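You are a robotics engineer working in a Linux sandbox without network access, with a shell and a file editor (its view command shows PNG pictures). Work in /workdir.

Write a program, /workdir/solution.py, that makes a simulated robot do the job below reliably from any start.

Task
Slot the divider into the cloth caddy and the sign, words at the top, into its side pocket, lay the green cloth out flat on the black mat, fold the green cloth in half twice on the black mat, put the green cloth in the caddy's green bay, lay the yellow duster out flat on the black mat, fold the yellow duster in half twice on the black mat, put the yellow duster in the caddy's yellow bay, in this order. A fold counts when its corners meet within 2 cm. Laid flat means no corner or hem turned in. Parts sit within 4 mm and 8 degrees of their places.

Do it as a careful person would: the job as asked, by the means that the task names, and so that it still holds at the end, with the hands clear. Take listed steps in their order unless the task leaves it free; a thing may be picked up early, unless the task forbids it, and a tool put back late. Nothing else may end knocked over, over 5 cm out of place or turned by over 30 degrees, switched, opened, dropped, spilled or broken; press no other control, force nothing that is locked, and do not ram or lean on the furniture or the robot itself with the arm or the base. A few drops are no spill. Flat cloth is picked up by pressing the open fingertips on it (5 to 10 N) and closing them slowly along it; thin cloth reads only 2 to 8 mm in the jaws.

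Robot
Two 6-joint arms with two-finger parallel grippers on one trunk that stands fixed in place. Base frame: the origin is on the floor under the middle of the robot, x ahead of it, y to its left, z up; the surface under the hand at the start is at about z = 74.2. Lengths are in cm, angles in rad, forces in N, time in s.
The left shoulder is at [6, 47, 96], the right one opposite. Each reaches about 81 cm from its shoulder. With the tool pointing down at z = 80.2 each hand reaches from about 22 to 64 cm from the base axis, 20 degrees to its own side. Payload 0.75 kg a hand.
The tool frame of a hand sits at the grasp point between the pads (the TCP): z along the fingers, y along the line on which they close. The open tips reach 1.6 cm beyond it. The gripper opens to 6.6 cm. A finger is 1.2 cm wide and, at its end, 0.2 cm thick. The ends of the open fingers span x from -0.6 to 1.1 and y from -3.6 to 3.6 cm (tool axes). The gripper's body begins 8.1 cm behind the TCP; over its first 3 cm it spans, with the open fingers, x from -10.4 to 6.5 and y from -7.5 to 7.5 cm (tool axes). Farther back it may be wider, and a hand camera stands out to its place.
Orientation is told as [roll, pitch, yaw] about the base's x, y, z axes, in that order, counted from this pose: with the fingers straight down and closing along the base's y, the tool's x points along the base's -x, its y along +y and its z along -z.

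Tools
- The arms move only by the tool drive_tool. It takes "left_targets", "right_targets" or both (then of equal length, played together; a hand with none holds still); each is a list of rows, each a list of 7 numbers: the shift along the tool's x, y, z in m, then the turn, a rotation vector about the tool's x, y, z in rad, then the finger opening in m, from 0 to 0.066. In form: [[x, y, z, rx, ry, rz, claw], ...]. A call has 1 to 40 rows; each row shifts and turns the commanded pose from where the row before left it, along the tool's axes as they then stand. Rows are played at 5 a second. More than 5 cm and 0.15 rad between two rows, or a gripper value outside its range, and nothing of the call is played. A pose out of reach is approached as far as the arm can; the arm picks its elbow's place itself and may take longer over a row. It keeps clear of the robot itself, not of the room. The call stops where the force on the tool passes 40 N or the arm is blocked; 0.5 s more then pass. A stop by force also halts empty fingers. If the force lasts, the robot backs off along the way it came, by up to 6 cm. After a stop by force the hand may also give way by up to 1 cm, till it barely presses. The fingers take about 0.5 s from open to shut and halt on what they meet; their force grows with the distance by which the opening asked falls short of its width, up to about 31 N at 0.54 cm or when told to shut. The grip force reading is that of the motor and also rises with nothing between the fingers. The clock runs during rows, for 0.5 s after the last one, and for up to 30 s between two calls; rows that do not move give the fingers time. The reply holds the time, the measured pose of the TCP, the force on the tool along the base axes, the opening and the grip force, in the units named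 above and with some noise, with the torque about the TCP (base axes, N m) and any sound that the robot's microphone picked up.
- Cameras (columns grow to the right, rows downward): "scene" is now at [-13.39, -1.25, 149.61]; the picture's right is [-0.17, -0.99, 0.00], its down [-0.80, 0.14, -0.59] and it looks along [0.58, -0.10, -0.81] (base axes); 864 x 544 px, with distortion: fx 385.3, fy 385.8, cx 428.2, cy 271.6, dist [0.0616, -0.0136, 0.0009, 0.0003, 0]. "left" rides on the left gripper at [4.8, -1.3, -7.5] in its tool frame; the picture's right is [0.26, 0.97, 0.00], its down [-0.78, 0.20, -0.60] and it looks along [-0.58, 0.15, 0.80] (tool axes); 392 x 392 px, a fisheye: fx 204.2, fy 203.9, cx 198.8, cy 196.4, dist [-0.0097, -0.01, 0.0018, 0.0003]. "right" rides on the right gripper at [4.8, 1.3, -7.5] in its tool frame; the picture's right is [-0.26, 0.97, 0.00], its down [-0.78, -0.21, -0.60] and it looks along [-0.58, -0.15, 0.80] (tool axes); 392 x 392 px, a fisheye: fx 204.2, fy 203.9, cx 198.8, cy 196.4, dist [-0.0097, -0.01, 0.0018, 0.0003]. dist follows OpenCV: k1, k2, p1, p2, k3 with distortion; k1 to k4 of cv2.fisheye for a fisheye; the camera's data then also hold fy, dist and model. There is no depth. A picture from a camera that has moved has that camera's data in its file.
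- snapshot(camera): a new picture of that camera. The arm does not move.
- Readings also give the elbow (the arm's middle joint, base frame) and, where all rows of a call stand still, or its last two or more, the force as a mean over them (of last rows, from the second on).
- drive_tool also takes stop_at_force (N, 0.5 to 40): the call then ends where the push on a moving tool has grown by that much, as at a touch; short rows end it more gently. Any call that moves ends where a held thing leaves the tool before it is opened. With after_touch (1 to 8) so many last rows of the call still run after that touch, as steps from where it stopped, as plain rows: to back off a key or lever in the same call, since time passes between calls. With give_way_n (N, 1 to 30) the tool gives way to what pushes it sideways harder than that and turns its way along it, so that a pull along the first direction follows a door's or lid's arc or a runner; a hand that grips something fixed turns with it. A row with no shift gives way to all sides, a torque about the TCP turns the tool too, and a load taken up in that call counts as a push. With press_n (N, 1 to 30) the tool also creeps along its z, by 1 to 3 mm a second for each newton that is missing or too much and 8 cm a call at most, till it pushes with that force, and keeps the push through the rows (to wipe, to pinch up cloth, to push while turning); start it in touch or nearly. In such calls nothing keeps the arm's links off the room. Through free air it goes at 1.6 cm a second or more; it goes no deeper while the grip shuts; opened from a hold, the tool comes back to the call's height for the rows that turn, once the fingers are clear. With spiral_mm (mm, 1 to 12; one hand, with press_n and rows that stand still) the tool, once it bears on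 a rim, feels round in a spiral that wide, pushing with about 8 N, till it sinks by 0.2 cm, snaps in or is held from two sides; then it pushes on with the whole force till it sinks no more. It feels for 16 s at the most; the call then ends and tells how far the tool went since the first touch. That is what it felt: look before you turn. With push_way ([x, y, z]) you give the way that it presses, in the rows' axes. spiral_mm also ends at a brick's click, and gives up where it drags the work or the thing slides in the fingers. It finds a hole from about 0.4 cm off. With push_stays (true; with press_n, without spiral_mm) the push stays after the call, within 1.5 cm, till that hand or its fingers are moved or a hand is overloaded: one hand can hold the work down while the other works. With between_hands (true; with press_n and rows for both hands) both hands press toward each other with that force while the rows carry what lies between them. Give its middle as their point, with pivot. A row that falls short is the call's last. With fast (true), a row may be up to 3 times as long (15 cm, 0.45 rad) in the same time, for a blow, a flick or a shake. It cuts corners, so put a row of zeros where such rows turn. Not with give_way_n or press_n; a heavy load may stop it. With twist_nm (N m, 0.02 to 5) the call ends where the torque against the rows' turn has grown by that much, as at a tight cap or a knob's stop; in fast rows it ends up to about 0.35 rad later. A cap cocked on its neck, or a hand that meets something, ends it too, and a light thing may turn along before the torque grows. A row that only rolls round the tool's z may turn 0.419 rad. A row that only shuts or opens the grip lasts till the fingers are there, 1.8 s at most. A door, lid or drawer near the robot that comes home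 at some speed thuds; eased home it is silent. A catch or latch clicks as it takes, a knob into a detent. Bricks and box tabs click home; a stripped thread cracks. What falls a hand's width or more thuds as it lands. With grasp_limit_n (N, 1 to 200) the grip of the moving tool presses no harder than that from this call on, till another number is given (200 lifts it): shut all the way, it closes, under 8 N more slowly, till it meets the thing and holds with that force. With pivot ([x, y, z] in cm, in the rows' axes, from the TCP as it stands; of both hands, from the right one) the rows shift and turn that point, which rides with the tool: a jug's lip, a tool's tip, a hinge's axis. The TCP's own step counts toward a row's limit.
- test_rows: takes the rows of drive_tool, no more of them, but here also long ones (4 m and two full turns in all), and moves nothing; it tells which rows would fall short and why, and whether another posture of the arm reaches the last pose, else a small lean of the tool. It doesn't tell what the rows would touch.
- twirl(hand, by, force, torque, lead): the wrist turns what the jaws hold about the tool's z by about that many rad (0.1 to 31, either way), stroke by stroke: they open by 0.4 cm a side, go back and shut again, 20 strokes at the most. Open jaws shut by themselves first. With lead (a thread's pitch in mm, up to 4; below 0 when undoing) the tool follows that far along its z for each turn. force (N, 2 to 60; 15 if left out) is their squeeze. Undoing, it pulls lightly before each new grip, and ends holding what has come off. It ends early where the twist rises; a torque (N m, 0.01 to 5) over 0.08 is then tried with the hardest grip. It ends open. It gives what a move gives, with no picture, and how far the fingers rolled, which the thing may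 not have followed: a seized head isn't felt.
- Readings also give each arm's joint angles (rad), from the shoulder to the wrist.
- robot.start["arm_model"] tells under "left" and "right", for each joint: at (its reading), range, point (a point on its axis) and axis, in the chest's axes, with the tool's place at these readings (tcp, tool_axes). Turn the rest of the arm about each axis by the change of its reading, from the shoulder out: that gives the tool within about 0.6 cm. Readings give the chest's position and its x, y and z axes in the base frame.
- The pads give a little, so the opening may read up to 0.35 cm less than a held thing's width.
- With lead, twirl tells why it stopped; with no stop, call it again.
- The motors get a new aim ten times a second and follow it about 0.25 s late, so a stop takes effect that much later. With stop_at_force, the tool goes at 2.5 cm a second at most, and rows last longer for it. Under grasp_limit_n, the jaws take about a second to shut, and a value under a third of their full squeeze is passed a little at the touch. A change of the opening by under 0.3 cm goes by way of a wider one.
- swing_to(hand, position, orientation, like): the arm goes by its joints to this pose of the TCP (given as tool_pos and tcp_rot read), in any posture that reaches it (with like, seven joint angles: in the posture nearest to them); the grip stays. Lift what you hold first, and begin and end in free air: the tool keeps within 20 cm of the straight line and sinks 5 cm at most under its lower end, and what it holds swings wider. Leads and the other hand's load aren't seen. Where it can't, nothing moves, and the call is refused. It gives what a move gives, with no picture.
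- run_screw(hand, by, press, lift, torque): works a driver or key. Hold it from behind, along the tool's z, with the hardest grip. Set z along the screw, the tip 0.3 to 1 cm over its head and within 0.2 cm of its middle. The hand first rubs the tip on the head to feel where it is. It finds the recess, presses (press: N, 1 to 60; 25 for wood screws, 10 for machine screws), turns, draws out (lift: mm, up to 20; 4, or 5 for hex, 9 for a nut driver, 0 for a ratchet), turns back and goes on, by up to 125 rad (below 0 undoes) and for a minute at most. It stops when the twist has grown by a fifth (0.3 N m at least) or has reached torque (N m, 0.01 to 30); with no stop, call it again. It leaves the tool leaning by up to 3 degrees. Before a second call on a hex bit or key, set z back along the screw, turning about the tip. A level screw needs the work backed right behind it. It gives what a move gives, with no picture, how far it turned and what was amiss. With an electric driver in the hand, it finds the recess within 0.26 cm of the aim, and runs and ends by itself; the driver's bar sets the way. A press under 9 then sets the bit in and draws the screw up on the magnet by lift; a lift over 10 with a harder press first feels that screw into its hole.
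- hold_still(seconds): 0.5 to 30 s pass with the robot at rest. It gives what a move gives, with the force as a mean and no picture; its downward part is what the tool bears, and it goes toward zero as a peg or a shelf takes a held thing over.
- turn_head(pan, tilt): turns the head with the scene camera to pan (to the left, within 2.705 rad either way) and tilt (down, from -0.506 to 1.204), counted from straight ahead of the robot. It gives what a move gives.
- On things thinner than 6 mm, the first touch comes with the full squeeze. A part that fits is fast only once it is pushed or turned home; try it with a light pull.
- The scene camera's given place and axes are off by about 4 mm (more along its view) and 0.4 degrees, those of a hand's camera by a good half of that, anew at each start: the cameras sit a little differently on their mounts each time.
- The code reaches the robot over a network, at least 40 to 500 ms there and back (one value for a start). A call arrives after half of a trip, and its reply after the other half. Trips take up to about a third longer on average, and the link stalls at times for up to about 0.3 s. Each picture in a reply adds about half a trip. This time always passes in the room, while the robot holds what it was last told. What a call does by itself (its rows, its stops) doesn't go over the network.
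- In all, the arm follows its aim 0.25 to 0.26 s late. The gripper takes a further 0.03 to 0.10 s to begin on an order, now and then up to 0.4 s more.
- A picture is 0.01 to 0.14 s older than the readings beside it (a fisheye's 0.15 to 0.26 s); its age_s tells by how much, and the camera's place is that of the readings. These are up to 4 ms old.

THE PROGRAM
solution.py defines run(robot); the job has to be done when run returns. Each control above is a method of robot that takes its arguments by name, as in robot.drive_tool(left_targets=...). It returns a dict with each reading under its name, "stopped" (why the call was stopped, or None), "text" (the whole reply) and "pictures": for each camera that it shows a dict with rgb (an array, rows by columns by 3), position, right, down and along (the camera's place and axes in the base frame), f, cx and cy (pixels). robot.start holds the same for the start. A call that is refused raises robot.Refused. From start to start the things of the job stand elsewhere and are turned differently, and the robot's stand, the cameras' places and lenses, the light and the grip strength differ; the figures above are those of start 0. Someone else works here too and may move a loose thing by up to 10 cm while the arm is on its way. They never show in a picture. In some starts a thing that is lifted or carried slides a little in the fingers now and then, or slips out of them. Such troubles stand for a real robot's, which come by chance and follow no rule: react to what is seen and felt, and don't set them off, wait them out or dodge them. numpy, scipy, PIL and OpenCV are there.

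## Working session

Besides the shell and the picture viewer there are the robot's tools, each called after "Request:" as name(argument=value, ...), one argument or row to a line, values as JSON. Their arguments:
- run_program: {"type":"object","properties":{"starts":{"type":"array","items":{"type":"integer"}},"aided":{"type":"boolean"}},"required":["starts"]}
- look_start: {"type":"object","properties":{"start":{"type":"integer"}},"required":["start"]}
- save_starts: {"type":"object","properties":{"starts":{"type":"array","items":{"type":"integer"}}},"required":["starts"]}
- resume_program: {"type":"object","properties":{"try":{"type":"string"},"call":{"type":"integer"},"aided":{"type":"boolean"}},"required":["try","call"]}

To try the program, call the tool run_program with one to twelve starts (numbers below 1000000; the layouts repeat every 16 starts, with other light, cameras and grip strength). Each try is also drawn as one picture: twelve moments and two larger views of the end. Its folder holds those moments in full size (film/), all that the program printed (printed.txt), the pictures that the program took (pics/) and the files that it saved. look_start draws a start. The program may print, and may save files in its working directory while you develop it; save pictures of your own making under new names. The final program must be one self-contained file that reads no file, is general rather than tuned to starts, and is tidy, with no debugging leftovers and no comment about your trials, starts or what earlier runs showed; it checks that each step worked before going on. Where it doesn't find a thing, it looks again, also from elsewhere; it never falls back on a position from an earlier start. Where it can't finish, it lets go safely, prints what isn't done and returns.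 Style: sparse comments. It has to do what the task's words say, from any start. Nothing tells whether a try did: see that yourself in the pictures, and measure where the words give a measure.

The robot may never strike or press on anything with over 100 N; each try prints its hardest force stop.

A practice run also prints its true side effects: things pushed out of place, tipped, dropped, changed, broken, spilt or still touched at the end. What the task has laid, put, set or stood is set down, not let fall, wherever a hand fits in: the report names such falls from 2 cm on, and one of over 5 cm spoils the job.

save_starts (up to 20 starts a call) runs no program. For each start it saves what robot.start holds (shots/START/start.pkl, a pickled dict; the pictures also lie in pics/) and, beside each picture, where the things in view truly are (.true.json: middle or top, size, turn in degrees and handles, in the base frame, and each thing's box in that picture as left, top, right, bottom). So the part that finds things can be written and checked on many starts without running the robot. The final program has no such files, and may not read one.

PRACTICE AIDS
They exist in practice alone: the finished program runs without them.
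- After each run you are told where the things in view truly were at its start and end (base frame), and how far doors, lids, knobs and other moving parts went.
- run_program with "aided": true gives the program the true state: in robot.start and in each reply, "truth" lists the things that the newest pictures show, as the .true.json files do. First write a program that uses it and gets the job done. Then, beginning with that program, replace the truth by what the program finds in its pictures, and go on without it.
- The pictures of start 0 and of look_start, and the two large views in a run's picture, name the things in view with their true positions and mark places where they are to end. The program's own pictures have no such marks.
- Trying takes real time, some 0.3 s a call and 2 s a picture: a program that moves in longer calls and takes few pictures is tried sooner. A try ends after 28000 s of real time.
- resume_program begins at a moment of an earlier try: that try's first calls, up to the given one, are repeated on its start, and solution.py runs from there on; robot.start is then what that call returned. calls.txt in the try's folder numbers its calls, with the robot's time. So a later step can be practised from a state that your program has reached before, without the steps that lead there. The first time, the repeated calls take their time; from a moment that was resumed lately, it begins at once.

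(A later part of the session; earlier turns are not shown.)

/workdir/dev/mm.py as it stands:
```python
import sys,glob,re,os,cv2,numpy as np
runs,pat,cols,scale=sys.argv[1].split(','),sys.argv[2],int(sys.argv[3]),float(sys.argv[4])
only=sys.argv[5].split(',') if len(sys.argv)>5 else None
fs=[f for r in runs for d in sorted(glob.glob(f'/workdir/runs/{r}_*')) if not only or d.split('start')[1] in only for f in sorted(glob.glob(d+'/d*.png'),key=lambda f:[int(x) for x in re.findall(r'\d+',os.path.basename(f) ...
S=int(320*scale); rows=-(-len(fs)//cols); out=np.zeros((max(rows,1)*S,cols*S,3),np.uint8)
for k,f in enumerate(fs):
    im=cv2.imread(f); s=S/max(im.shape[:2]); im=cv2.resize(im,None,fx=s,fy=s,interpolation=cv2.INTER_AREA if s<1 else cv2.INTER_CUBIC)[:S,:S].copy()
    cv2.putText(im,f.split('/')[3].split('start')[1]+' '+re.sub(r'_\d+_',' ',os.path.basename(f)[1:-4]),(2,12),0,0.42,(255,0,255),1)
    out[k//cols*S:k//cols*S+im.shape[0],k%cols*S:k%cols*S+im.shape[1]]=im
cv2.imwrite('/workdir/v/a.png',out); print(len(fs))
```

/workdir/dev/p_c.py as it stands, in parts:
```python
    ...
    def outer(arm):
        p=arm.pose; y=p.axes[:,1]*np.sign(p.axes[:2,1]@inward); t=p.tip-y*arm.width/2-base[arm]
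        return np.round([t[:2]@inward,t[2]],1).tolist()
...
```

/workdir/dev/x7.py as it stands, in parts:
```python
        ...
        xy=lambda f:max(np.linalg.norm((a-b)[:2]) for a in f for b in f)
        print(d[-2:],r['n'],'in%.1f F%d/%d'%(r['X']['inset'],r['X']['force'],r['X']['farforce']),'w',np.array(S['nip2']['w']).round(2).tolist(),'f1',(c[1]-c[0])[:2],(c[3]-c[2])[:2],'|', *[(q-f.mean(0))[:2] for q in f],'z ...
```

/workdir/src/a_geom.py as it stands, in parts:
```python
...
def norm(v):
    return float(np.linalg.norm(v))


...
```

```bash
cd /workdir; sed -i "s/'in%.1f F%d\/%d'%(r\['X'\]\['inset'\],r\['X'\]\['force'\],r\['X'\]\['farforce'\])/'in%.1f F%d'%(r.get('X',{}).get('inset',0),r.get('X',{}).get('force',0))/" dev/x7.py; python dev/x7.py 082,083,084,085,086,087 g | cut -c1-200; echo; python dev/x7.py 082,083,084,085,086,087 y | cut -c1-200
```

```text
68 212 in0.0 F0 w [0.85, 1.25] f1 [-0.3 -0.4] [-0.2 -0.1] | [-0.6  0.5] [ 1.4  1.5] [-1.1 -1.8] [ 0.2 -0.3] z [ 1.2  0.5  1.3  1.6] XY4.1
68 215 in0.0 F0 w [1.1, 1.02] f1 [-0.2 -0.3] [-0.2  0.0] | [-1.6 -0.9] [ 0.9  0.4] [ 0.1 -0.1] [ 0.6  0.6] z [ 1.1  0.3  1.4  1.7] XY2.7
86 185 in2.0 F19 w [1.02, 1.03] f1 [-0.5  0.1] [-0.2  0.3] | [-0.7 -1.1] [ 0.7  0.7] [-0.8 -0.4] [ 0.8  0.8] z [ 0.6  0.3  1.4  2.4] XY2.4
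86 318 in1.2 F19 w [0.8, 1.07] f1 [-0.5 -0.1] [-0.2  0.1] | [-0.6 -0.2] [ 1.0  1.7] [-0.8 -1.7] [ 0.5  0.1] z [ 0.8  0.3  1.4  2.2] XY3.8
86 467 in2.0 F24 w [1.38, 0.89] f1 [-0.3  0.0] [-0.4  0.0] | [-0.8 -0.4] [ 1.2  1.2] [-1.0 -0.8] [ 0.6 -0.1] z [ 1.0  0.6  1.5  1.8] XY3.0
88 195 in1.2 F24 w [0.55, 0.84] f1 [-0.5 -0.3] [ 0.1  0.0] | [-0.7 -0.4] [ 1.5  1.7] [-1.2 -1.2] [ 0.3 -0.1] z [ 0.3  0.8  0.9  1.5] XY4.0
88 336 in2.0 F19 w [0.78, 0.88] f1 [-0.3  0.0] [-0.2  0.2] | [-0.6 -0.4] [ 0.8  0.7] [-0.9 -0.8] [ 0.6  0.5] z [ 1.1  0.3  1.8  1.7] XY2.3
88 579 in1.2 F24 w [0.76, 0.91] f1 [-0.5  0.2] [-0.3  0.2] | [-0.4 -0.1] [ 0.5  0.8] [-0.7 -1.0] [ 0.6  0.3] z [ 0.4  0.3  1.8  1.4] XY2.2
90 533 in2.0 F24 w [0.84, 1.2] f1 [-0.9 -0.7] [-0.5  0.8] | [-0.1 -0.0] [-0.4 -0.0] [-0.6 -0.4] [ 1.0  0.5] z [ 0.3  0.8  1.8  2.0] XY1.8
94 186 in2.0 F24 w [0.73, 1.0] f1 [ 0.0 -0.2] [-0.2 -0.2] | [-0.7 -0.5] [ 1.8  0.9] [-1.3 -1.4] [ 0.2  0.9] z [ 0.3  0.8  0.9  2.3] XY3.9
94 340 in1.2 F24 w [0.32, 0.89] f1 [-0.3 -0.4] [ 0.7 -0.2] | [-0.4 -0.4] [ 1.5  0.9] [-1.2 -1.1] [ 0.3  0.6] z [ 0.3  0.4  0.9  2.0] XY3.4
94 479 in2.0 F19 w [0.81, 1.27] f1 [-1.0 -1.0] [-0.5 -0.4] | [-0.6 -0.8] [ 1.5  0.8] [-0.7 -1.1] [-0.1  0.9] z [ 0.3  0.9  1.6  1.9] XY2.9
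96 166 in1.2 F19 w [0.75, 0.85] f1 [-0.3 -0.3] [-0.4 -0.1] | [-0.3  0.1] [ 1.8  1.1] [-1.4 -1.6] [-0.2  0.3] z [ 0.6  0.9  0.6  1.9] XY4.3
96 320 in2.0 F24 w [0.65, 0.95] f1 [-0.5 -1.4] [ 2.4 -1.4] | [-1.7 -0.2] [ 1.0  1.1] [ 0.5  0.2] [ 0.2 -1.2] z [ 0.9  0.3  1.4  2.3] XY3.0
96 474 in1.2 F19 w [0.85, 0.85] f1 [ 0.1 -0.2] [-0.3  0.2] | [ 0.1  0.0] [ 1.0  0.8] [-1.1 -1.1] [ 0.0  0.3] z [ 0.9  0.3  1.0  1.7] XY2.8

60 343 in0.0 F0 w [0.39, 0.31] f1 [-0.3  1.1] [-0.5  1.8] | [ 0.7  0.0] [ 0.5  1.4] [-1.4 -1.0] [ 0.4 -0.3] z [ 1.2  0.4  0.1  1.0] XY3.1
60 343 in0.0 F0 w [0.64, 0.31] f1 [-0.3  1.1] [-0.4  1.8] | [ 0.8 -0.2] [ 0.5  0.8] [-1.6 -0.8] [ 0.4  0.2] z [ 1.1  0.2  0.1  1.0] XY2.6
87 179 in2.0 F19 w [0.94, 0.73] f1 [-0.4 -0.3] [ 0.7  0.3] | [ 0.2  0.2] [-0.2 -0.1] [-0.4  0.0] [ 0.3 -0.2] z [ 0.2  0.1  0.3  1.1] XY0.7
87 338 in1.2 F19 w [0.53, 0.32] f1 [ 0.1 -0.4] [ 1.2 -1.6] | [-0.6 -2.6] [ 0.4 -1.1] [ 0.7  2.4] [-0.5  1.4] z [ 0.1  0.1  0.1  0.7] XY5.2
89 179 in1.2 F24 w [0.34, 0.33] f1 [ 0.1 -0.3] [ 1.2  0.3] | [-0.2  0.2] [ 0.6  0.6] [-0.5  0.0] [ 0.1 -0.8] z [ 0.1  0.1  0.7  1.5] XY1.5
89 386 in2.0 F19 w [0.68, 0.83] f1 [ 0.1 -0.8] [ 0.1 -0.5] | [-0.4  0.5] [ 1.9  1.0] [-0.7 -0.7] [-0.8 -0.6] z [ 0.8  0.8  0.3  1.1] XY3.1
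89 603 in1.2 F24 w [0.35, 0.97] f1 [-1.0 -0.1] [-2.9 -0.1] | [-1.2 -1.8] [ 1.9  3.1] [-0.9 -3.6] [ 0.1  2.2] z [ 0.5  0.3  0.1  0.6] XY7.4
91 173 in2.0 F24 w [0.78, 0.46] f1 [ 0.2  0.8] [-2.8  1.0] | [ 1.5  1.9] [ 1.5  1.9] [-2.4 -4.3] [-0.6  0.6] z [ 0.3  0.1  0.1  0.5] XY7.3
91 295 in2.0 F24 w [0.34, 0.38] f1 [ 0.9 -0.3] [ 2.4 -1.0] | [ 0.8  0.7] [ 1.1  0.9] [ 0.2  1.2] [-2.2 -2.8] z [ 1.0  0.9  0.6  0.1] XY4.8
91 551 in1.2 F19 w [0.32, 0.87] f1 [-0.2 -1.3] [-0.9  1.0] | [-0.8  0.6] [ 1.3  0.8] [-0.4 -0.8] [-0.0 -0.5] z [ 1.0  0.8  1.0  1.1] XY2.3
97 191 in1.2 F19 w [0.71, 0.31] f1 [ 0.1  0.1] [ 0.5  0.9] | [-0.1  0.0] [ 0.7  0.4] [-1.0 -0.5] [ 0.5 -0.1] z [ 0.7  0.2  0.1  0.8] XY1.9
97 380 in2.0 F24 w [0.31, 0.9] f1 [ 0.3  0.4] [ 0.7  1.4] | [ 0.0  0.7] [ 0.3  1.0] [-1.3 -1.0] [ 1.0 -0.6] z [ 1.2  1.0  0.1  0.5] XY2.6
97 535 in1.2 F19 w [0.31, 0.43] f1 [ 0.1  0.0] [-0.2 -0.4] | [-0.3  0.3] [ 0.2  0.4] [ 0.1 -0.1] [ 0.0 -0.7] z [ 0.9  0.7  0.9  1.5] XY1.1
99 481 in2.0 F19 w [0.7, 0.94] f1 [ 0.1  1.0] [ 0.1  1.0] | [ 0.8  1.0] [ 0.6  1.4] [-1.6 -1.2] [ 0.2 -1.1] z [ 0.3  0.1  0.6  0.7] XY3.4
```

```bash
cd /workdir; cat > dev/x11.py <<'E'
import json,glob,sys,numpy as np
np.set_printoptions(precision=1,suppress=True,linewidth=220,floatmode='fixed',sign=' ')
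col=sys.argv[2]
for d in sorted(sum((glob.glob(f'runs/{r}_start*') for r in sys.argv[1].split(',')),[])):
    try: R=[json.loads(l) for l in open(d+'/rec.jsonl')]
    except: continue
    for i,r in enumerate(R):
        if r['tag']!='touch2' or r['colour']!=col: continue
        S={}
        for q in R[i:]:
            if q['tag'] in S or (q['tag'] in('nip1','touch2') and S): break
            if q['c'] is not None: S[q['tag']]=q
        if 'f2' not in S or 'laid2' not in S: continue
        c=np.array(S['touch2']['c']); left=np.argsort(-c[:,1])[:2]; right=np.argsort(-c[:,1])[2:]
        L=left[np.argsort(c[left,2])]; Rr=right[np.argsort(c[right,2])]
        idx=[L[0],L[1],Rr[0],Rr[1]]
        s='%s %3d'%(d[-2:],r['n'])
        for tag in ('touch2','nip2','lift2','hang2','laid2','f2'):
            if tag not in S: s+=' | --'; continue
            f=np.array(S[tag]['c'])[idx]; t=np.array(S[tag]['tips'])
            u=t[0]-t[1]; u/=np.linalg.norm(u)
            if tag=='f2': u=np.array([0,1,0.])
            a=(f-t[0])@u; rr=np.linalg.norm(f-t[0]-np.outer(a,u),axis=1)
            if tag=='f2': rr=-f[:,0]
            s+=' | %s a%4.1f %4.1f r%4.1f %4.1f'%(tag[:3],a[1]-a[0],a[3]-a[2],rr[1]-rr[0],rr[3]-rr[2])
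        print(s,S['nip2']['w'],S['laid2']['w'])
E
python dev/x11.py 086,088 g; python dev/x11.py 086,088 y
```

```text
86 185 | tou a 0.5  0.2 r 0.1 -0.3 | nip a 0.5  0.3 r-0.1 -0.7 | lif a 1.2  0.8 r-1.3 -1.7 | han a 1.2  1.3 r-1.2 -2.2 | lai a 1.6  1.2 r-1.4 -1.8 | f2 a 1.8  1.2 r-1.4 -1.6 [1.02, 1.03] [0.73, 0.81]
86 318 | tou a 0.5  0.2 r-0.1 -0.1 | nip a 0.5  0.4 r-0.2 -0.3 | lif a 0.9  1.2 r-1.2 -1.5 | han a 1.1  1.9 r-1.1 -1.8 | lai a 1.9  1.9 r-1.5 -1.3 | f2 a 1.9  1.8 r-1.6 -1.3 [0.8, 1.07] [0.6, 0.93]
86 467 | tou a 0.3  0.4 r-0.0 -0.0 | nip a 0.7  0.4 r-0.7 -0.6 | lif a 1.1  0.7 r-1.9 -2.1 | han a 1.1  0.8 r-1.9 -2.3 | lai a 1.5  0.6 r-2.1 -1.8 | f2 a 1.6  0.7 r-2.0 -1.6 [1.38, 0.89] [0.75, 0.77]
88 195 | tou a 0.5 -0.1 r-0.3 -0.0 | nip a 0.6  0.6 r-0.4 -0.8 | lif a 1.1  0.5 r-2.1 -1.9 | han a 1.3  0.9 r-2.0 -2.2 | lai a 2.2  1.2 r-2.2 -1.6 | f2 a 2.1  1.1 r-2.2 -1.5 [0.55, 0.84] [0.49, 0.73]
88 336 | tou a 0.3  0.2 r-0.0 -0.2 | nip a 0.3  0.3 r-0.0 -0.5 | lif a 0.8  0.7 r-0.9 -1.9 | han a 0.9  1.1 r-1.1 -2.5 | lai a 1.2  1.3 r-1.3 -1.6 | f2 a 1.1  1.3 r-1.4 -1.5 [0.78, 0.88] [0.65, 0.78]
88 579 | tou a 0.5  0.3 r 0.2 -0.2 | nip a 0.3  0.5 r-0.1 -0.6 | lif a 0.6  1.1 r-0.7 -1.8 | han a 0.7  1.3 r-0.7 -2.2 | lai a 0.9  1.4 r-0.9 -1.3 | f2 a 0.9  1.3 r-0.9 -1.3 [0.76, 0.91] [0.57, 0.8]
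90 533 | tou a 0.9  0.5 r-0.7 -0.8 | nip a 0.8  0.3 r-0.7 -0.8 | lif a 0.5  1.2 r-0.3 -2.1 | han a 0.4  1.4 r-0.4 -2.6 | lai a-0.0  0.8 r 0.2 -1.8 | f2 a 0.0  0.9 r 0.3 -1.6 [0.84, 1.2] [0.75, 0.84]
94 186 | tou a-0.0  0.2 r-0.2  0.2 | nip a 0.1  0.4 r-0.5 -0.1 | lif a 1.1  1.2 r-2.2 -1.2 | han a 1.4  2.0 r-2.4 -1.8 | lai a 1.6  2.4 r-2.5 -1.3 | f2 a 1.4  2.2 r-2.5 -1.5 [0.73, 1.0] [0.63, 0.96]
94 340 | tou a 0.3 -0.7 r-0.4  0.2 | nip a 0.5 -0.1 r-0.7 -0.2 | lif a 0.8  0.8 r-1.6 -1.7 | han a 1.2  1.0 r-1.9 -1.8 | lai a 1.3  1.7 r-1.9 -1.5 | f2 a 1.3  1.7 r-1.9 -1.5 [0.32, 0.89] [0.29, 0.81]
94 479 | tou a 1.0  0.5 r-1.0  0.4 | nip a 0.8  0.7 r-0.8  0.2 | lif a 1.3  0.8 r-2.1 -0.4 | han a 1.3  1.9 r-1.9 -1.2 | lai a 1.5  2.0 r-2.3 -0.6 | f2 a 1.6  2.0 r-2.1 -0.6 [0.81, 1.27] [0.68, 0.89]
96 166 | tou a 0.3  0.4 r-0.3  0.1 | nip a 0.3  0.4 r-0.4 -0.3 | lif a 0.7  1.4 r-1.8 -1.3 | han a 1.3  2.0 r-1.8 -1.7 | lai a 0.9  2.0 r-2.2 -1.4 | f2 a 1.0  2.0 r-2.1 -1.2 [0.75, 0.85] [0.48, 0.71]
96 320 | tou a 0.4 -2.5 r-1.4  1.2 | nip a 0.3 -2.5 r-1.1  1.4 | lif a 0.8 -1.4 r-2.5  0.2 | han a 0.8 -1.6 r-2.1  0.0 | lai a 1.2 -1.7 r-2.6  0.7 | f2 a 1.3 -1.5 r-2.7  0.3 [0.65, 0.95] [0.61, 0.78]
96 474 | tou a-0.1  0.3 r-0.2 -0.2 | nip a-0.1  0.7 r-0.2 -0.8 | lif a 0.4  0.8 r-0.9 -1.1 | han a 0.3  1.2 r-0.5 -1.1 | lai a 0.6  1.4 r-0.9 -0.9 | f2 a 0.7  1.5 r-0.9 -1.1 [0.85, 0.85] [0.68, 0.78]
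00 202 | tou a-1.7  0.5 r 0.3 -1.0 | nip a-1.8  0.5 r 0.7 -1.0 | lif a-1.9  0.5 r 0.7 -0.9 | han a-1.9  1.4 r 0.8 -1.9 | lai a-1.1  1.8 r-0.0 -1.5 | f2 a-1.1  1.7 r-0.2 -1.7 [0.91, 1.1] [0.74, 0.79]
00 538 | tou a 0.4 -1.0 r-0.8  0.5 | nip a 0.3 -0.5 r-1.2 -0.1 | lif a 0.8 -1.3 r-2.0 -1.5 | han a 0.8  1.1 r-1.8 -1.1 | lai a 1.0  0.6 r-2.2 -0.5 | f2 a 1.2  0.7 r-2.0 -0.4 [0.79, 0.95] [0.72, 0.73]
02 274 | tou a-0.7 -0.4 r-0.4  0.2 | nip a-0.8 -0.3 r-0.3 -0.0 | lif a-0.2  0.8 r-0.9 -1.0 | han a-0.2  0.8 r-0.9 -1.2 | lai a 0.4  1.1 r-1.4 -1.2 | f2 a 0.5  1.1 r-1.4 -0.8 [0.95, 1.06] [0.76, 0.87]
04 597 | tou a 2.3 -2.3 r-0.3 -0.3 | nip a 2.4 -2.4 r-0.6 -0.1 | lif a 2.4 -1.9 r 0.4 -0.6 | han a 2.3 -1.1 r 0.1 -1.2 | lai a 2.2 -1.8 r 0.4 -0.7 | f2 a 2.2 -1.7 r 0.6 -1.3 [0.93, 0.89] [0.44, 0.81]
06 206 | tou a-1.0 -1.8 r-1.1  0.6 | nip a-0.9 -2.2 r-1.2  1.0 | lif a-0.2 -2.3 r-1.7  0.8 | han a-0.5 -2.3 r-1.5  0.9 | lai a-0.8 -3.0 r-2.0  1.8 | f2 a-0.6 -2.9 r-2.1  1.1 [0.74, 1.01] [0.55, 0.94]
06 363 | tou a-3.3  1.9 r-1.4  0.1 | nip a-3.7  2.2 r-0.7 -0.2 | lif a-5.6  2.2 r 0.5  0.4 | han a-5.5  2.0 r 0.5  0.4 | lai a-5.1  1.9 r 0.5  0.1 | f2 a-5.1  1.9 r 0.3  0.8 [0.78, 0.86] [0.62, 0.74]
08 327 | tou a-2.2  0.2 r 1.0 -1.4 | nip a-2.1  0.2 r 0.8 -1.5 | lif a-1.5  0.5 r-0.4 -2.3 | han a-1.4  0.7 r-0.2 -2.5 | lai a-1.1  0.4 r-0.5 -1.9 | f2 a-1.2  0.4 r-0.7 -1.7 [0.88, 1.24] [0.76, 0.8]
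10 215 | tou a-2.5 -1.5 r 0.3 -0.4 | nip a-2.6 -1.7 r 0.7 -0.1 | lif a-2.2 -2.2 r 0.1  0.4 | han a-1.8 -2.4 r 0.1  0.6 | lai a-2.0 -2.8 r-0.5  1.1 | f2 a-2.0 -2.7 r-0.6  0.6 [0.75, 0.93] [0.6, 0.78]
87 179 | tou a 0.4 -0.7 r-0.3 -0.3 | nip a 0.4 -0.4 r-0.2 -0.6 | lif a 0.2 -0.2 r 0.5 -1.1 | han a 0.2 -0.2 r 0.6 -1.0 | lai a-0.3 -0.0 r 0.5 -0.8 | f2 a-0.3 -0.2 r 0.5 -0.7 [0.94, 0.73] [0.59, 0.38]
87 338 | tou a-0.1 -1.2 r-0.4  1.6 | nip a 0.0 -1.5 r-0.8  1.5 | lif a 1.0 -1.5 r-0.8  1.6 | han a 1.5 -1.4 r-1.1  1.3 | lai a 1.5 -0.9 r-1.0  1.0 | f2 a 1.5 -1.0 r-1.0  1.2 [0.53, 0.32] [0.45, 0.28]
89 179 | tou a-0.1 -1.1 r-0.3 -0.4 | nip a-0.1 -1.4 r-0.3 -0.2 | lif a-0.1 -1.1 r-0.3 -0.9 | han a 0.1 -1.0 r-0.3 -1.0 | lai a 0.4 -1.0 r-1.0 -0.7 | f2 a 0.4 -0.8 r-0.9 -0.7 [0.34, 0.33] [0.34, 0.31]
89 386 | tou a-0.1 -0.1 r-0.8  0.5 | nip a-0.1  0.0 r-0.8  0.3 | lif a 0.5  1.1 r-1.8  0.1 | han a 0.4  0.8 r-1.8 -0.1 | lai a 0.3  0.2 r-2.3  0.1 | f2 a 0.5  0.1 r-2.3  0.1 [0.68, 0.83] [0.45, 0.45]
89 603 | tou a 1.0  2.9 r-0.2  0.4 | nip a 1.1  3.7 r-0.2 -0.5 | lif a 3.5  5.1 r-3.7 -0.9 | han a 3.4  5.4 r-3.4 -1.4 | lai a 4.9  5.8 r-3.2 -1.1 | f2 a 4.9  5.9 r-3.2 -1.0 [0.35, 0.97] [0.13, 0.34]
91 173 | tou a-0.1  2.9 r 0.8 -0.8 | nip a-0.1  3.5 r 0.9 -2.0 | lif a 0.0  4.3 r-0.1 -2.1 | han a-0.1  4.6 r-0.1 -2.0 | lai a-0.0  5.3 r 0.0 -1.9 | f2 a 0.0  5.0 r 0.0 -1.8 [0.78, 0.46] [0.42, 0.36]
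91 295 | tou a-0.9 -2.5 r-0.3  0.9 | nip a-0.8 -3.1 r-0.4  2.6 | lif a 0.0 -1.7 r-0.9  2.0 | han a 0.3 -2.5 r-0.9  2.5 | lai a 0.1 -4.2 r-0.2  2.6 | f2 a 0.2 -4.0 r-0.2  2.4 [0.34, 0.38] [0.25, 0.36]
91 551 | tou a 0.3  0.9 r-1.3 -1.0 | nip a-0.1  0.9 r-1.3 -0.9 | lif a 0.2  0.5 r-1.5 -0.3 | han a-0.2  0.4 r-1.8 -0.1 | lai a 0.1  0.2 r-2.1 -0.3 | f2 a 0.2  0.3 r-2.1 -0.4 [0.32, 0.87] [0.29, 0.78]
97 191 | tou a-0.1 -0.5 r 0.1 -0.9 | nip a 0.1 -0.3 r-0.2 -1.2 | lif a 0.5  0.1 r-0.6 -2.2 | han a 0.9  0.4 r-0.5 -2.2 | lai a 0.4  0.4 r-0.7 -1.6 | f2 a 0.4  0.4 r-0.8 -1.5 [0.71, 0.31] [0.37, 0.28]
97 380 | tou a-0.3 -0.7 r 0.4 -1.4 | nip a 0.0 -0.7 r-0.1 -1.6 | lif a-0.0  0.4 r-0.1 -2.6 | han a-0.3  0.6 r-0.2 -2.8 | lai a 0.5  0.3 r-0.2 -2.3 | f2 a 0.3  0.4 r-0.3 -2.3 [0.31, 0.9] [0.31, 0.31]
97 535 | tou a-0.1  0.2 r-0.0  0.4 | nip a-0.1 -0.0 r-0.1  0.1 | lif a 0.3 -0.8 r-0.5 -0.4 | han a-0.1 -0.8 r-0.4 -0.4 | lai a-0.0 -0.8 r-0.6  0.1 | f2 a 0.1 -0.6 r-0.5  0.1 [0.31, 0.43] [0.22, 0.37]
99 481 | tou a-0.0 -0.0 r 1.0 -1.0 | nip a 0.2 -0.1 r 0.7 -1.2 | lif a 0.3  0.3 r 0.4 -2.4 | han a 0.4  0.2 r 0.4 -2.5 | lai a 0.4 -0.1 r 0.1 -1.7 | f2 a 0.3  0.1 r 0.2 -1.8 [0.7, 0.94] [0.38, 0.77]
01 471 | tou a 0.0  2.4 r-0.7 -0.3 | nip a 0.0  2.9 r-0.9 -0.1 | lif a 0.9  3.4 r-1.9  0.8 | han a 1.0  3.4 r-1.9  0.9 | lai a 1.0  3.1 r-2.3  0.1 | f2 a 1.2  3.0 r-2.3  0.2 [0.36, 0.31] [0.34, 0.31]
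03 235 | tou a 0.1 -2.3 r-0.8  1.3 | nip a-0.3 -2.6 r-0.7  2.0 | lif a-0.0 -1.4 r-1.3  1.8 | han a-0.1 -2.0 r-1.2  1.7 | lai a-0.0 -1.9 r-1.9  2.0 | f2 a 0.0 -1.9 r-1.9  1.9 [0.41, 0.43] [0.38, 0.34]
03 425 | tou a-1.9  0.2 r 1.7 -2.0 | nip a-2.5 -0.1 r 2.3 -1.8 | lif a-0.3 -0.9 r 1.6 -1.7 | han a-0.1  0.2 r 1.8 -2.3 | lai a-0.9 -0.1 r 1.4 -2.2 | f2 a-1.0  0.0 r 1.2 -1.9 [0.41, 0.29] [0.41, 0.29]
05 458 | tou a-0.5  0.3 r 1.0 -1.2 | nip a-0.4  0.5 r 0.6 -1.6 | lif a 0.7  0.9 r 0.3 -2.4 | han a 0.7  0.8 r 0.3 -2.4 | lai a 0.2  0.8 r 0.1 -2.3 | f2 a 0.3  0.8 r-0.1 -1.7 [0.41, 0.41] [0.38, 0.36]
07 356 | tou a-1.6  1.7 r 0.7  0.6 | nip a-1.7  2.1 r 1.1  0.1 | lif a-1.7  1.5 r 0.9  1.9 | han a-2.0  1.3 r 1.0  1.5 | lai a-0.2  1.9 r 0.7  1.1 | f2 a-0.2  1.6 r 0.4  1.2 [0.3, 0.33] [0.27, 0.3]
07 543 | tou a-2.0 -0.1 r 0.7 -1.3 | nip a-1.6 -0.1 r 0.4 -1.4 | lif a-1.6  0.8 r 0.5 -1.9 | han a-2.0  1.0 r 0.6 -1.9 | lai a-0.9  0.4 r 0.1 -1.9 | f2 a-0.9  0.7 r 0.0 -1.7 [0.39, 0.3] [0.39, 0.3]
```

```bash
cd /workdir; cat dev/x8.py; sed -i "s/r\['X'\]\['tow'\]/r.get('X',{}).get('tow',-1)/" dev/x8.py; python dev/x8.py 086 g;  python dev/x8.py 086 y; for s in runs/088_start*; do python - $s <<'E'
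import json,sys
for l in open(sys.argv[1]+'/rec.jsonl'):
    r=json.loads(l)
    if r['tag']=='stow': print(sys.argv[1][-3:],r['n'],{k:r['X'][k] for k in ('off','tcant','ecant','touch','tow','rforce')})
E
done
```

```text
import json,glob,sys,numpy as np
np.set_printoptions(precision=1,suppress=True,linewidth=220,floatmode='fixed',sign=' ')
col=sys.argv[2]; D=[]
xy=lambda f:max(np.linalg.norm((a-b)[:2]) for a in f for b in f)
for d in sorted(sum((glob.glob(f'runs/{r}_start*') for r in sys.argv[1].split(',')),[])):
    try: R=[json.loads(l) for l in open(d+'/rec.jsonl')]
    except: continue
    idx=None;S={}
    for i,r in enumerate(R):
        if r['colour']!=col or r['c'] is None: continue
        if r['tag']=='touch2':
            c=np.array(r['c']); left=np.argsort(-c[:,1])[:2]; right=np.argsort(-c[:,1])[2:]
            L=left[np.argsort(c[left,2])]; Rr=right[np.argsort(c[right,2])]; idx=[L[1],L[0],Rr[0],Rr[1]]
        S[r['tag']]=r
        if r['tag']=='stow' and idx is not None:
            g=lambda t:(np.array(S[t]['c'])[idx]-np.array(S[t]['c']).mean(0))[:,:2]
            print(d[-2:],r['n'],'tow',r['X'].get('tow'),'w',S['nip3']['w'][1],S['laid3']['w'][1],'nip',*(g('nip3')-g('f2h')),'| all',*(g('stow')-g('f2h')),'| rel',*(g('stow')-g('laid3'))[[0,3]],'XY %.1f %.1f'%(xy(g('f2h')),xy(g('stow'))),S['f2h']['box'],r['box'])
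            D.append([g('nip3')-g('f2h'),g('laid3')-g('nip3'),g('stow')-g('laid3'),g('stow')-g('f2h')])
for a,b in zip(np.median(D,0),np.std(D,0)): print(*a,' sd ',*b)
86 219 tow 14.5 w 0.92 0.78 nip [-0.0  0.1] [ 0.1 -0.0] [ 0.1 -0.1] [-0.1  0.1] | all [ 0.5  0.4] [-0.2 -0.1] [-0.4 -0.3] [ 0.0 -0.2] | rel [-0.0  0.0] [-0.0  0.1] XY 2.4 3.1 [14.9, 15.5] [15.0, 15.5]
86 352 tow 7.5 w 0.87 0.7 nip [-0.2  0.1] [ 0.0  0.0] [ 0.0 -0.1] [ 0.1 -0.1] | all [ 0.2  1.2] [-0.2 -0.2] [-0.1 -0.4] [ 0.3 -0.5] | rel [ 0.1  0.0] [-0.1  0.0] XY 3.8 5.4 [15.4, 15.8] [15.4, 17.9]
86 501 tow 11 w 0.95 0.76 nip [-0.1  0.1] [ 0.0 -0.0] [ 0.0 -0.0] [ 0.0 -0.0] | all [ 0.3  1.1] [-0.1 -0.4] [-0.1 -0.2] [-0.1 -0.5] | rel [ 0.0 -0.0] [-0.2  0.1] XY 3.0 4.2 [15.0, 15.6] [15.2, 17.3]
88 229 tow 11 w 0.76 0.59 nip [-0.2  0.1] [ 0.0 -0.1] [ 0.1 -0.1] [ 0.0  0.0] | all [-1.0  1.2] [ 0.4 -0.6] [ 0.9 -0.5] [-0.1 -0.1] | rel [-0.1 -0.0] [ 0.0 -0.0] XY 4.0 4.8 [15.4, 15.9] [15.5, 17.1]
88 370 tow 14.5 w 0.84 0.73 nip [-0.1  0.1] [ 0.0 -0.0] [ 0.0 -0.0] [ 0.1 -0.0] | all [ 0.3  0.2] [-0.1 -0.1] [-0.4  0.0] [ 0.2 -0.2] | rel [ 0.0 -0.1] [ 0.0  0.2] XY 2.3 2.9 [14.7, 15.5] [15.3, 15.7]
88 617 tow 7.5 w 0.86 0.74 nip [ 0.0  0.0] [ 0.0  0.0] [-0.1 -0.1] [ 0.1 -0.0] | all [ 0.7  0.6] [-0.2 -0.1] [-0.6 -0.2] [ 0.1 -0.5] | rel [ 0.0 -0.1] [-0.1  0.1] XY 2.2 3.6 [14.7, 15.5] [15.3, 15.7]
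90 569 tow 7.5 w 0.93 0.81 nip [ 0.0  0.0] [ 0.0  0.0] [ 0.0 -0.1] [-0.0  0.0] | all [ 0.0  0.2] [ 0.3  0.8] [-0.4 -0.5] [-0.1 -0.4] | rel [ 0.0  0.0] [ 0.0  0.0] XY 1.8 2.1 [15.0, 15.1] [15.0, 15.5]
94 226 tow 11 w 0.84 0.79 nip [-0.0  0.2] [-0.0 -0.0] [ 0.1 -0.0] [-0.0 -0.1] | all [ 0.1  0.8] [ 0.0 -0.4] [ 0.0 -0.1] [-0.1 -0.4] | rel [ 0.0  0.0] [ 0.0  0.0] XY 3.9 4.5 [15.3, 16.1] [15.5, 15.7]
94 376 tow 14.5 w 0.89 0.79 nip [-0.1  0.3] [ 0.1 -0.0] [ 0.1 -0.0] [-0.1 -0.2] | all [ 0.5  1.4] [-0.2 -0.2] [ 0.3  0.0] [-0.7 -1.2] | rel [ 0.0  0.0] [-0.1  0.0] XY 3.4 4.5 [14.7, 15.8] [15.7, 16.7]
94 513 tow 7.5 w 0.82 0.78 nip [ 0.0  0.1] [ 0.0 -0.1] [ 0.0 -0.1] [ 0.0  0.1] | all [ 0.5  0.7] [ 0.0  0.0] [-0.3 -0.1] [-0.3 -0.6] | rel [ 0.0  0.0] [ 0.0  0.0] XY 2.9 4.0 [15.0, 15.2] [15.4, 16.0]
96 199 tow 7.5 w 0.78 0.68 nip [-0.1  0.1] [-0.1  0.1] [ 0.1 -0.0] [ 0.0 -0.1] | all [ 0.3  1.1] [ 0.0 -0.2] [-0.2 -0.4] [-0.2 -0.6] | rel [ 0.0  0.0] [ 0.0  0.0] XY 4.3 5.7 [15.3, 16.0] [15.3, 17.0]
96 355 tow 11 w 0.88 0.82 nip [-0.1  0.1] [-0.0  0.0] [-0.0 -0.1] [ 0.2 -0.1] | all [ 0.8  0.7] [ 0.0  0.2] [-0.2 -0.3] [-0.7 -0.5] | rel [ 0.0 -0.0] [ 0.0  0.1] XY 3.0 4.3 [15.1, 16.1] [15.5, 16.3]
96 508 tow 14.5 w 0.92 0.82 nip [-0.0  0.0] [-0.0  0.0] [-0.0  0.0] [ 0.1 -0.1] | all [ 0.7  0.4] [-0.5 -0.0] [-0.3  0.1] [ 0.0 -0.5] | rel [ 0.0 -0.0] [ 0.0 -0.0] XY 2.8 3.8 [14.8, 15.5] [15.4, 16.0]
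[-0.1  0.1] [ 0.0 -0.0] [ 0.0 -0.1] [ 0.0 -0.0]  sd  [ 0.1  0.1] [ 0.0  0.0] [ 0.1  0.0] [ 0.1  0.1]
[ 0.4  0.7] [-0.1 -0.2] [-0.2 -0.1] [-0.1 -0.5]  sd  [ 0.4  0.3] [ 0.2  0.3] [ 0.3  0.2] [ 0.3  0.2]
[ 0.0  0.0] [ 0.0  0.0] [ 0.0  0.0] [ 0.0  0.0]  sd  [ 0.0  0.0] [ 0.0  0.0] [ 0.0  0.0] [ 0.1  0.1]
[ 0.3  0.7] [-0.1 -0.1] [-0.2 -0.2] [-0.1 -0.5]  sd  [ 0.5  0.4] [ 0.2  0.3] [ 0.4  0.2] [ 0.3  0.3]
87 231 tow 14.5 w 0.32 0.32 nip [-0.1  0.0] [ 0.0  0.0] [ 0.0  0.0] [ 0.1  0.0] | all [-0.0 -0.1] [ 0.2  0.2] [-0.2 -0.2] [-0.0  0.2] | rel [-0.1 -0.1] [-0.1  0.0] XY 0.7 1.1 [13.9, 14.3] [14.3, 14.5]
89 230 tow 11 w 0.36 0.34 nip [-0.0  0.0] [-0.0 -0.0] [-0.0  0.0] [ 0.1  0.0] | all [ 0.1  1.1] [ 0.1 -0.2] [-0.1 -0.4] [-0.0 -0.4] | rel [-0.0 -0.1] [-0.0  0.0] XY 2.0 3.5 [14.0, 14.7] [14.4, 15.5]
89 438 tow 14.5 w 0.82 0.25 nip [-0.1  0.1] [-0.1  0.0] [ 0.0  0.0] [ 0.0 -0.1] | all [ 4.3  2.3] [ 4.5  3.6] [-2.8 -2.0] [-6.1 -4.0] | rel [ 0.0 -0.0] [-0.1  0.1] XY 3.2 15.4 [14.5, 15.2] [18.4, 19.7]
89 639 tow 7.5 w 0.53 0.29 nip [-0.1  0.1] [ 0.0  0.2] [ 0.1  0.1] [ 0.0 -0.2] | all [ 0.1 -0.8] [ 0.0  1.2] [-0.5  0.8] [ 0.3 -1.1] | rel [ 0.0 -0.0] [ 0.0  0.1] XY 7.4 6.1 [15.0, 16.5] [15.9, 16.0]
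91 329 tow 7.5 w 0.65 0.29 nip [-0.1 -0.1] [-0.1  0.1] [ 0.0  0.0] [ 0.2 -0.1] | all [ 0.6  0.8] [-0.4 -0.9] [ 0.4  1.2] [-0.5 -1.2] | rel [ 0.0  0.0] [ 0.0  0.0] XY 4.8 7.2 [14.2, 16.6] [15.9, 16.8]
91 602 tow 11 w 0.34 0.32 nip [ 0.0  0.1] [ 0.0  0.0] [ 0.0 -0.2] [ 0.0  0.1] | all [ 0.6  1.1] [ 0.2  0.7] [-0.7 -1.2] [-0.3 -0.5] | rel [ 0.0 -0.0] [ 0.0  0.1] XY 2.6 5.2 [14.8, 14.9] [14.6, 16.2]
97 225 tow 7.5 w 0.87 0.71 nip [ 0.0 -0.0] [ 0.0  0.1] [ 0.0 -0.0] [ 0.0 -0.0] | all [ 3.3  2.6] [ 3.0  3.6] [-2.7 -2.3] [-3.6 -3.8] | rel [-0.1 -0.1] [ 0.0  0.0] XY 1.9 9.9 [14.0, 15.0] [18.5, 19.3]
97 418 tow 11 w 0.84 0.25 nip [-0.2  0.0] [-0.1  0.0] [ 0.1 -0.2] [ 0.1  0.1] | all [ 4.1  3.2] [ 3.9  3.2] [-3.6 -2.4] [-4.3 -4.0] | rel [ 0.1  0.0] [-0.1  0.1] XY 2.6 12.0 [15.0, 15.0] [16.3, 22.6]
97 569 tow 14.5 w 0.34 0.25 nip [-0.1 -0.1] [-0.1  0.0] [ 0.0 -0.1] [ 0.1  0.1] | all [ 2.8  0.5] [ 2.3  1.0] [-2.6 -1.1] [-2.5 -0.3] | rel [ 0.1 -0.0] [-0.0  0.1] XY 1.1 5.9 [13.8, 14.5] [14.2, 15.7]
[-0.1  0.0] [-0.0  0.0] [ 0.0  0.0] [ 0.1  0.0]  sd  [ 0.0  0.1] [ 0.0  0.1] [ 0.1  0.1] [ 0.1  0.1]
[ 0.7  1.0] [ 0.2  1.0] [-0.7 -1.0] [-0.7 -1.0]  sd  [ 1.7  1.2] [ 1.8  1.6] [ 1.4  1.2] [ 2.2  1.6]
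[ 0.0 -0.0] [ 0.0 -0.0] [ 0.0  0.0] [-0.0  0.1]  sd  [ 0.1  0.0] [ 0.1  0.0] [ 0.1  0.0] [ 0.0  0.0]
[ 0.6  1.1] [ 0.2  1.0] [-0.7 -1.1] [-0.5 -1.1]  sd  [ 1.7  1.2] [ 1.8  1.6] [ 1.4  1.2] [ 2.2  1.6]
100 238 {'off': 0, 'tcant': 0.5, 'ecant': 0.3, 'touch': 0.55, 'tow': 0, 'rforce': 10}
100 572 {'off': 2.5, 'tcant': 0.5, 'ecant': 0.3, 'touch': 0.3, 'tow': 0, 'rforce': 18}
101 509 {'off': 0, 'tcant': 0.4, 'ecant': 0.0, 'touch': 0.62, 'tow': 7.5, 'rforce': 10}
102 309 {'off': 2.5, 'tcant': -0.3, 'ecant': 0.3, 'touch': 0.55, 'tow': 0, 'rforce': 18}
103 272 {'off': 0, 'tcant': 0.4, 'ecant': 0.0, 'touch': 0.62, 'tow': 0, 'rforce': 18}
103 464 {'off': 0, 'tcant': -0.2, 'ecant': 0.0, 'touch': 0.62, 'tow': 7.5, 'rforce': 10}
104 631 {'off': 0, 'tcant': -0.3, 'ecant': -0.1, 'touch': 0.55, 'tow': 0, 'rforce': 10}
105 512 {'off': 0, 'tcant': -0.2, 'ecant': 0.0, 'touch': 0.62, 'tow': 0, 'rforce': 10}
106 396 {'off': 2.5, 'tcant': 0.5, 'ecant': 0.3, 'touch': 0.3, 'tow': 0, 'rforce': 18}
107 396 {'off': 0, 'tcant': 0.4, 'ecant': 0.0, 'touch': 0.62, 'tow': 7.5, 'rforce': 18}
108 361 {'off': 0, 'tcant': 0.5, 'ecant': -0.1, 'touch': 0.3, 'tow': 0, 'rforce': 10}
110 251 {'off': 2.5, 'tcant': -0.3, 'ecant': -0.1, 'touch': 0.3, 'tow': 0, 'rforce': 18}Traceback (most recent call last):
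  File "<stdin>", line 2, in <module>
FileNotFoundError: [Errno 2] No such file or directory: 'runs/088_start109/rec.jsonl'
```

```bash
cd /workdir; python dev/mm.py 088 're1|re2|hang3|laid3|above' 6 0.8 100,102,104,108; ls v
```

```text
30
a.png
m0.png
m1.png
```

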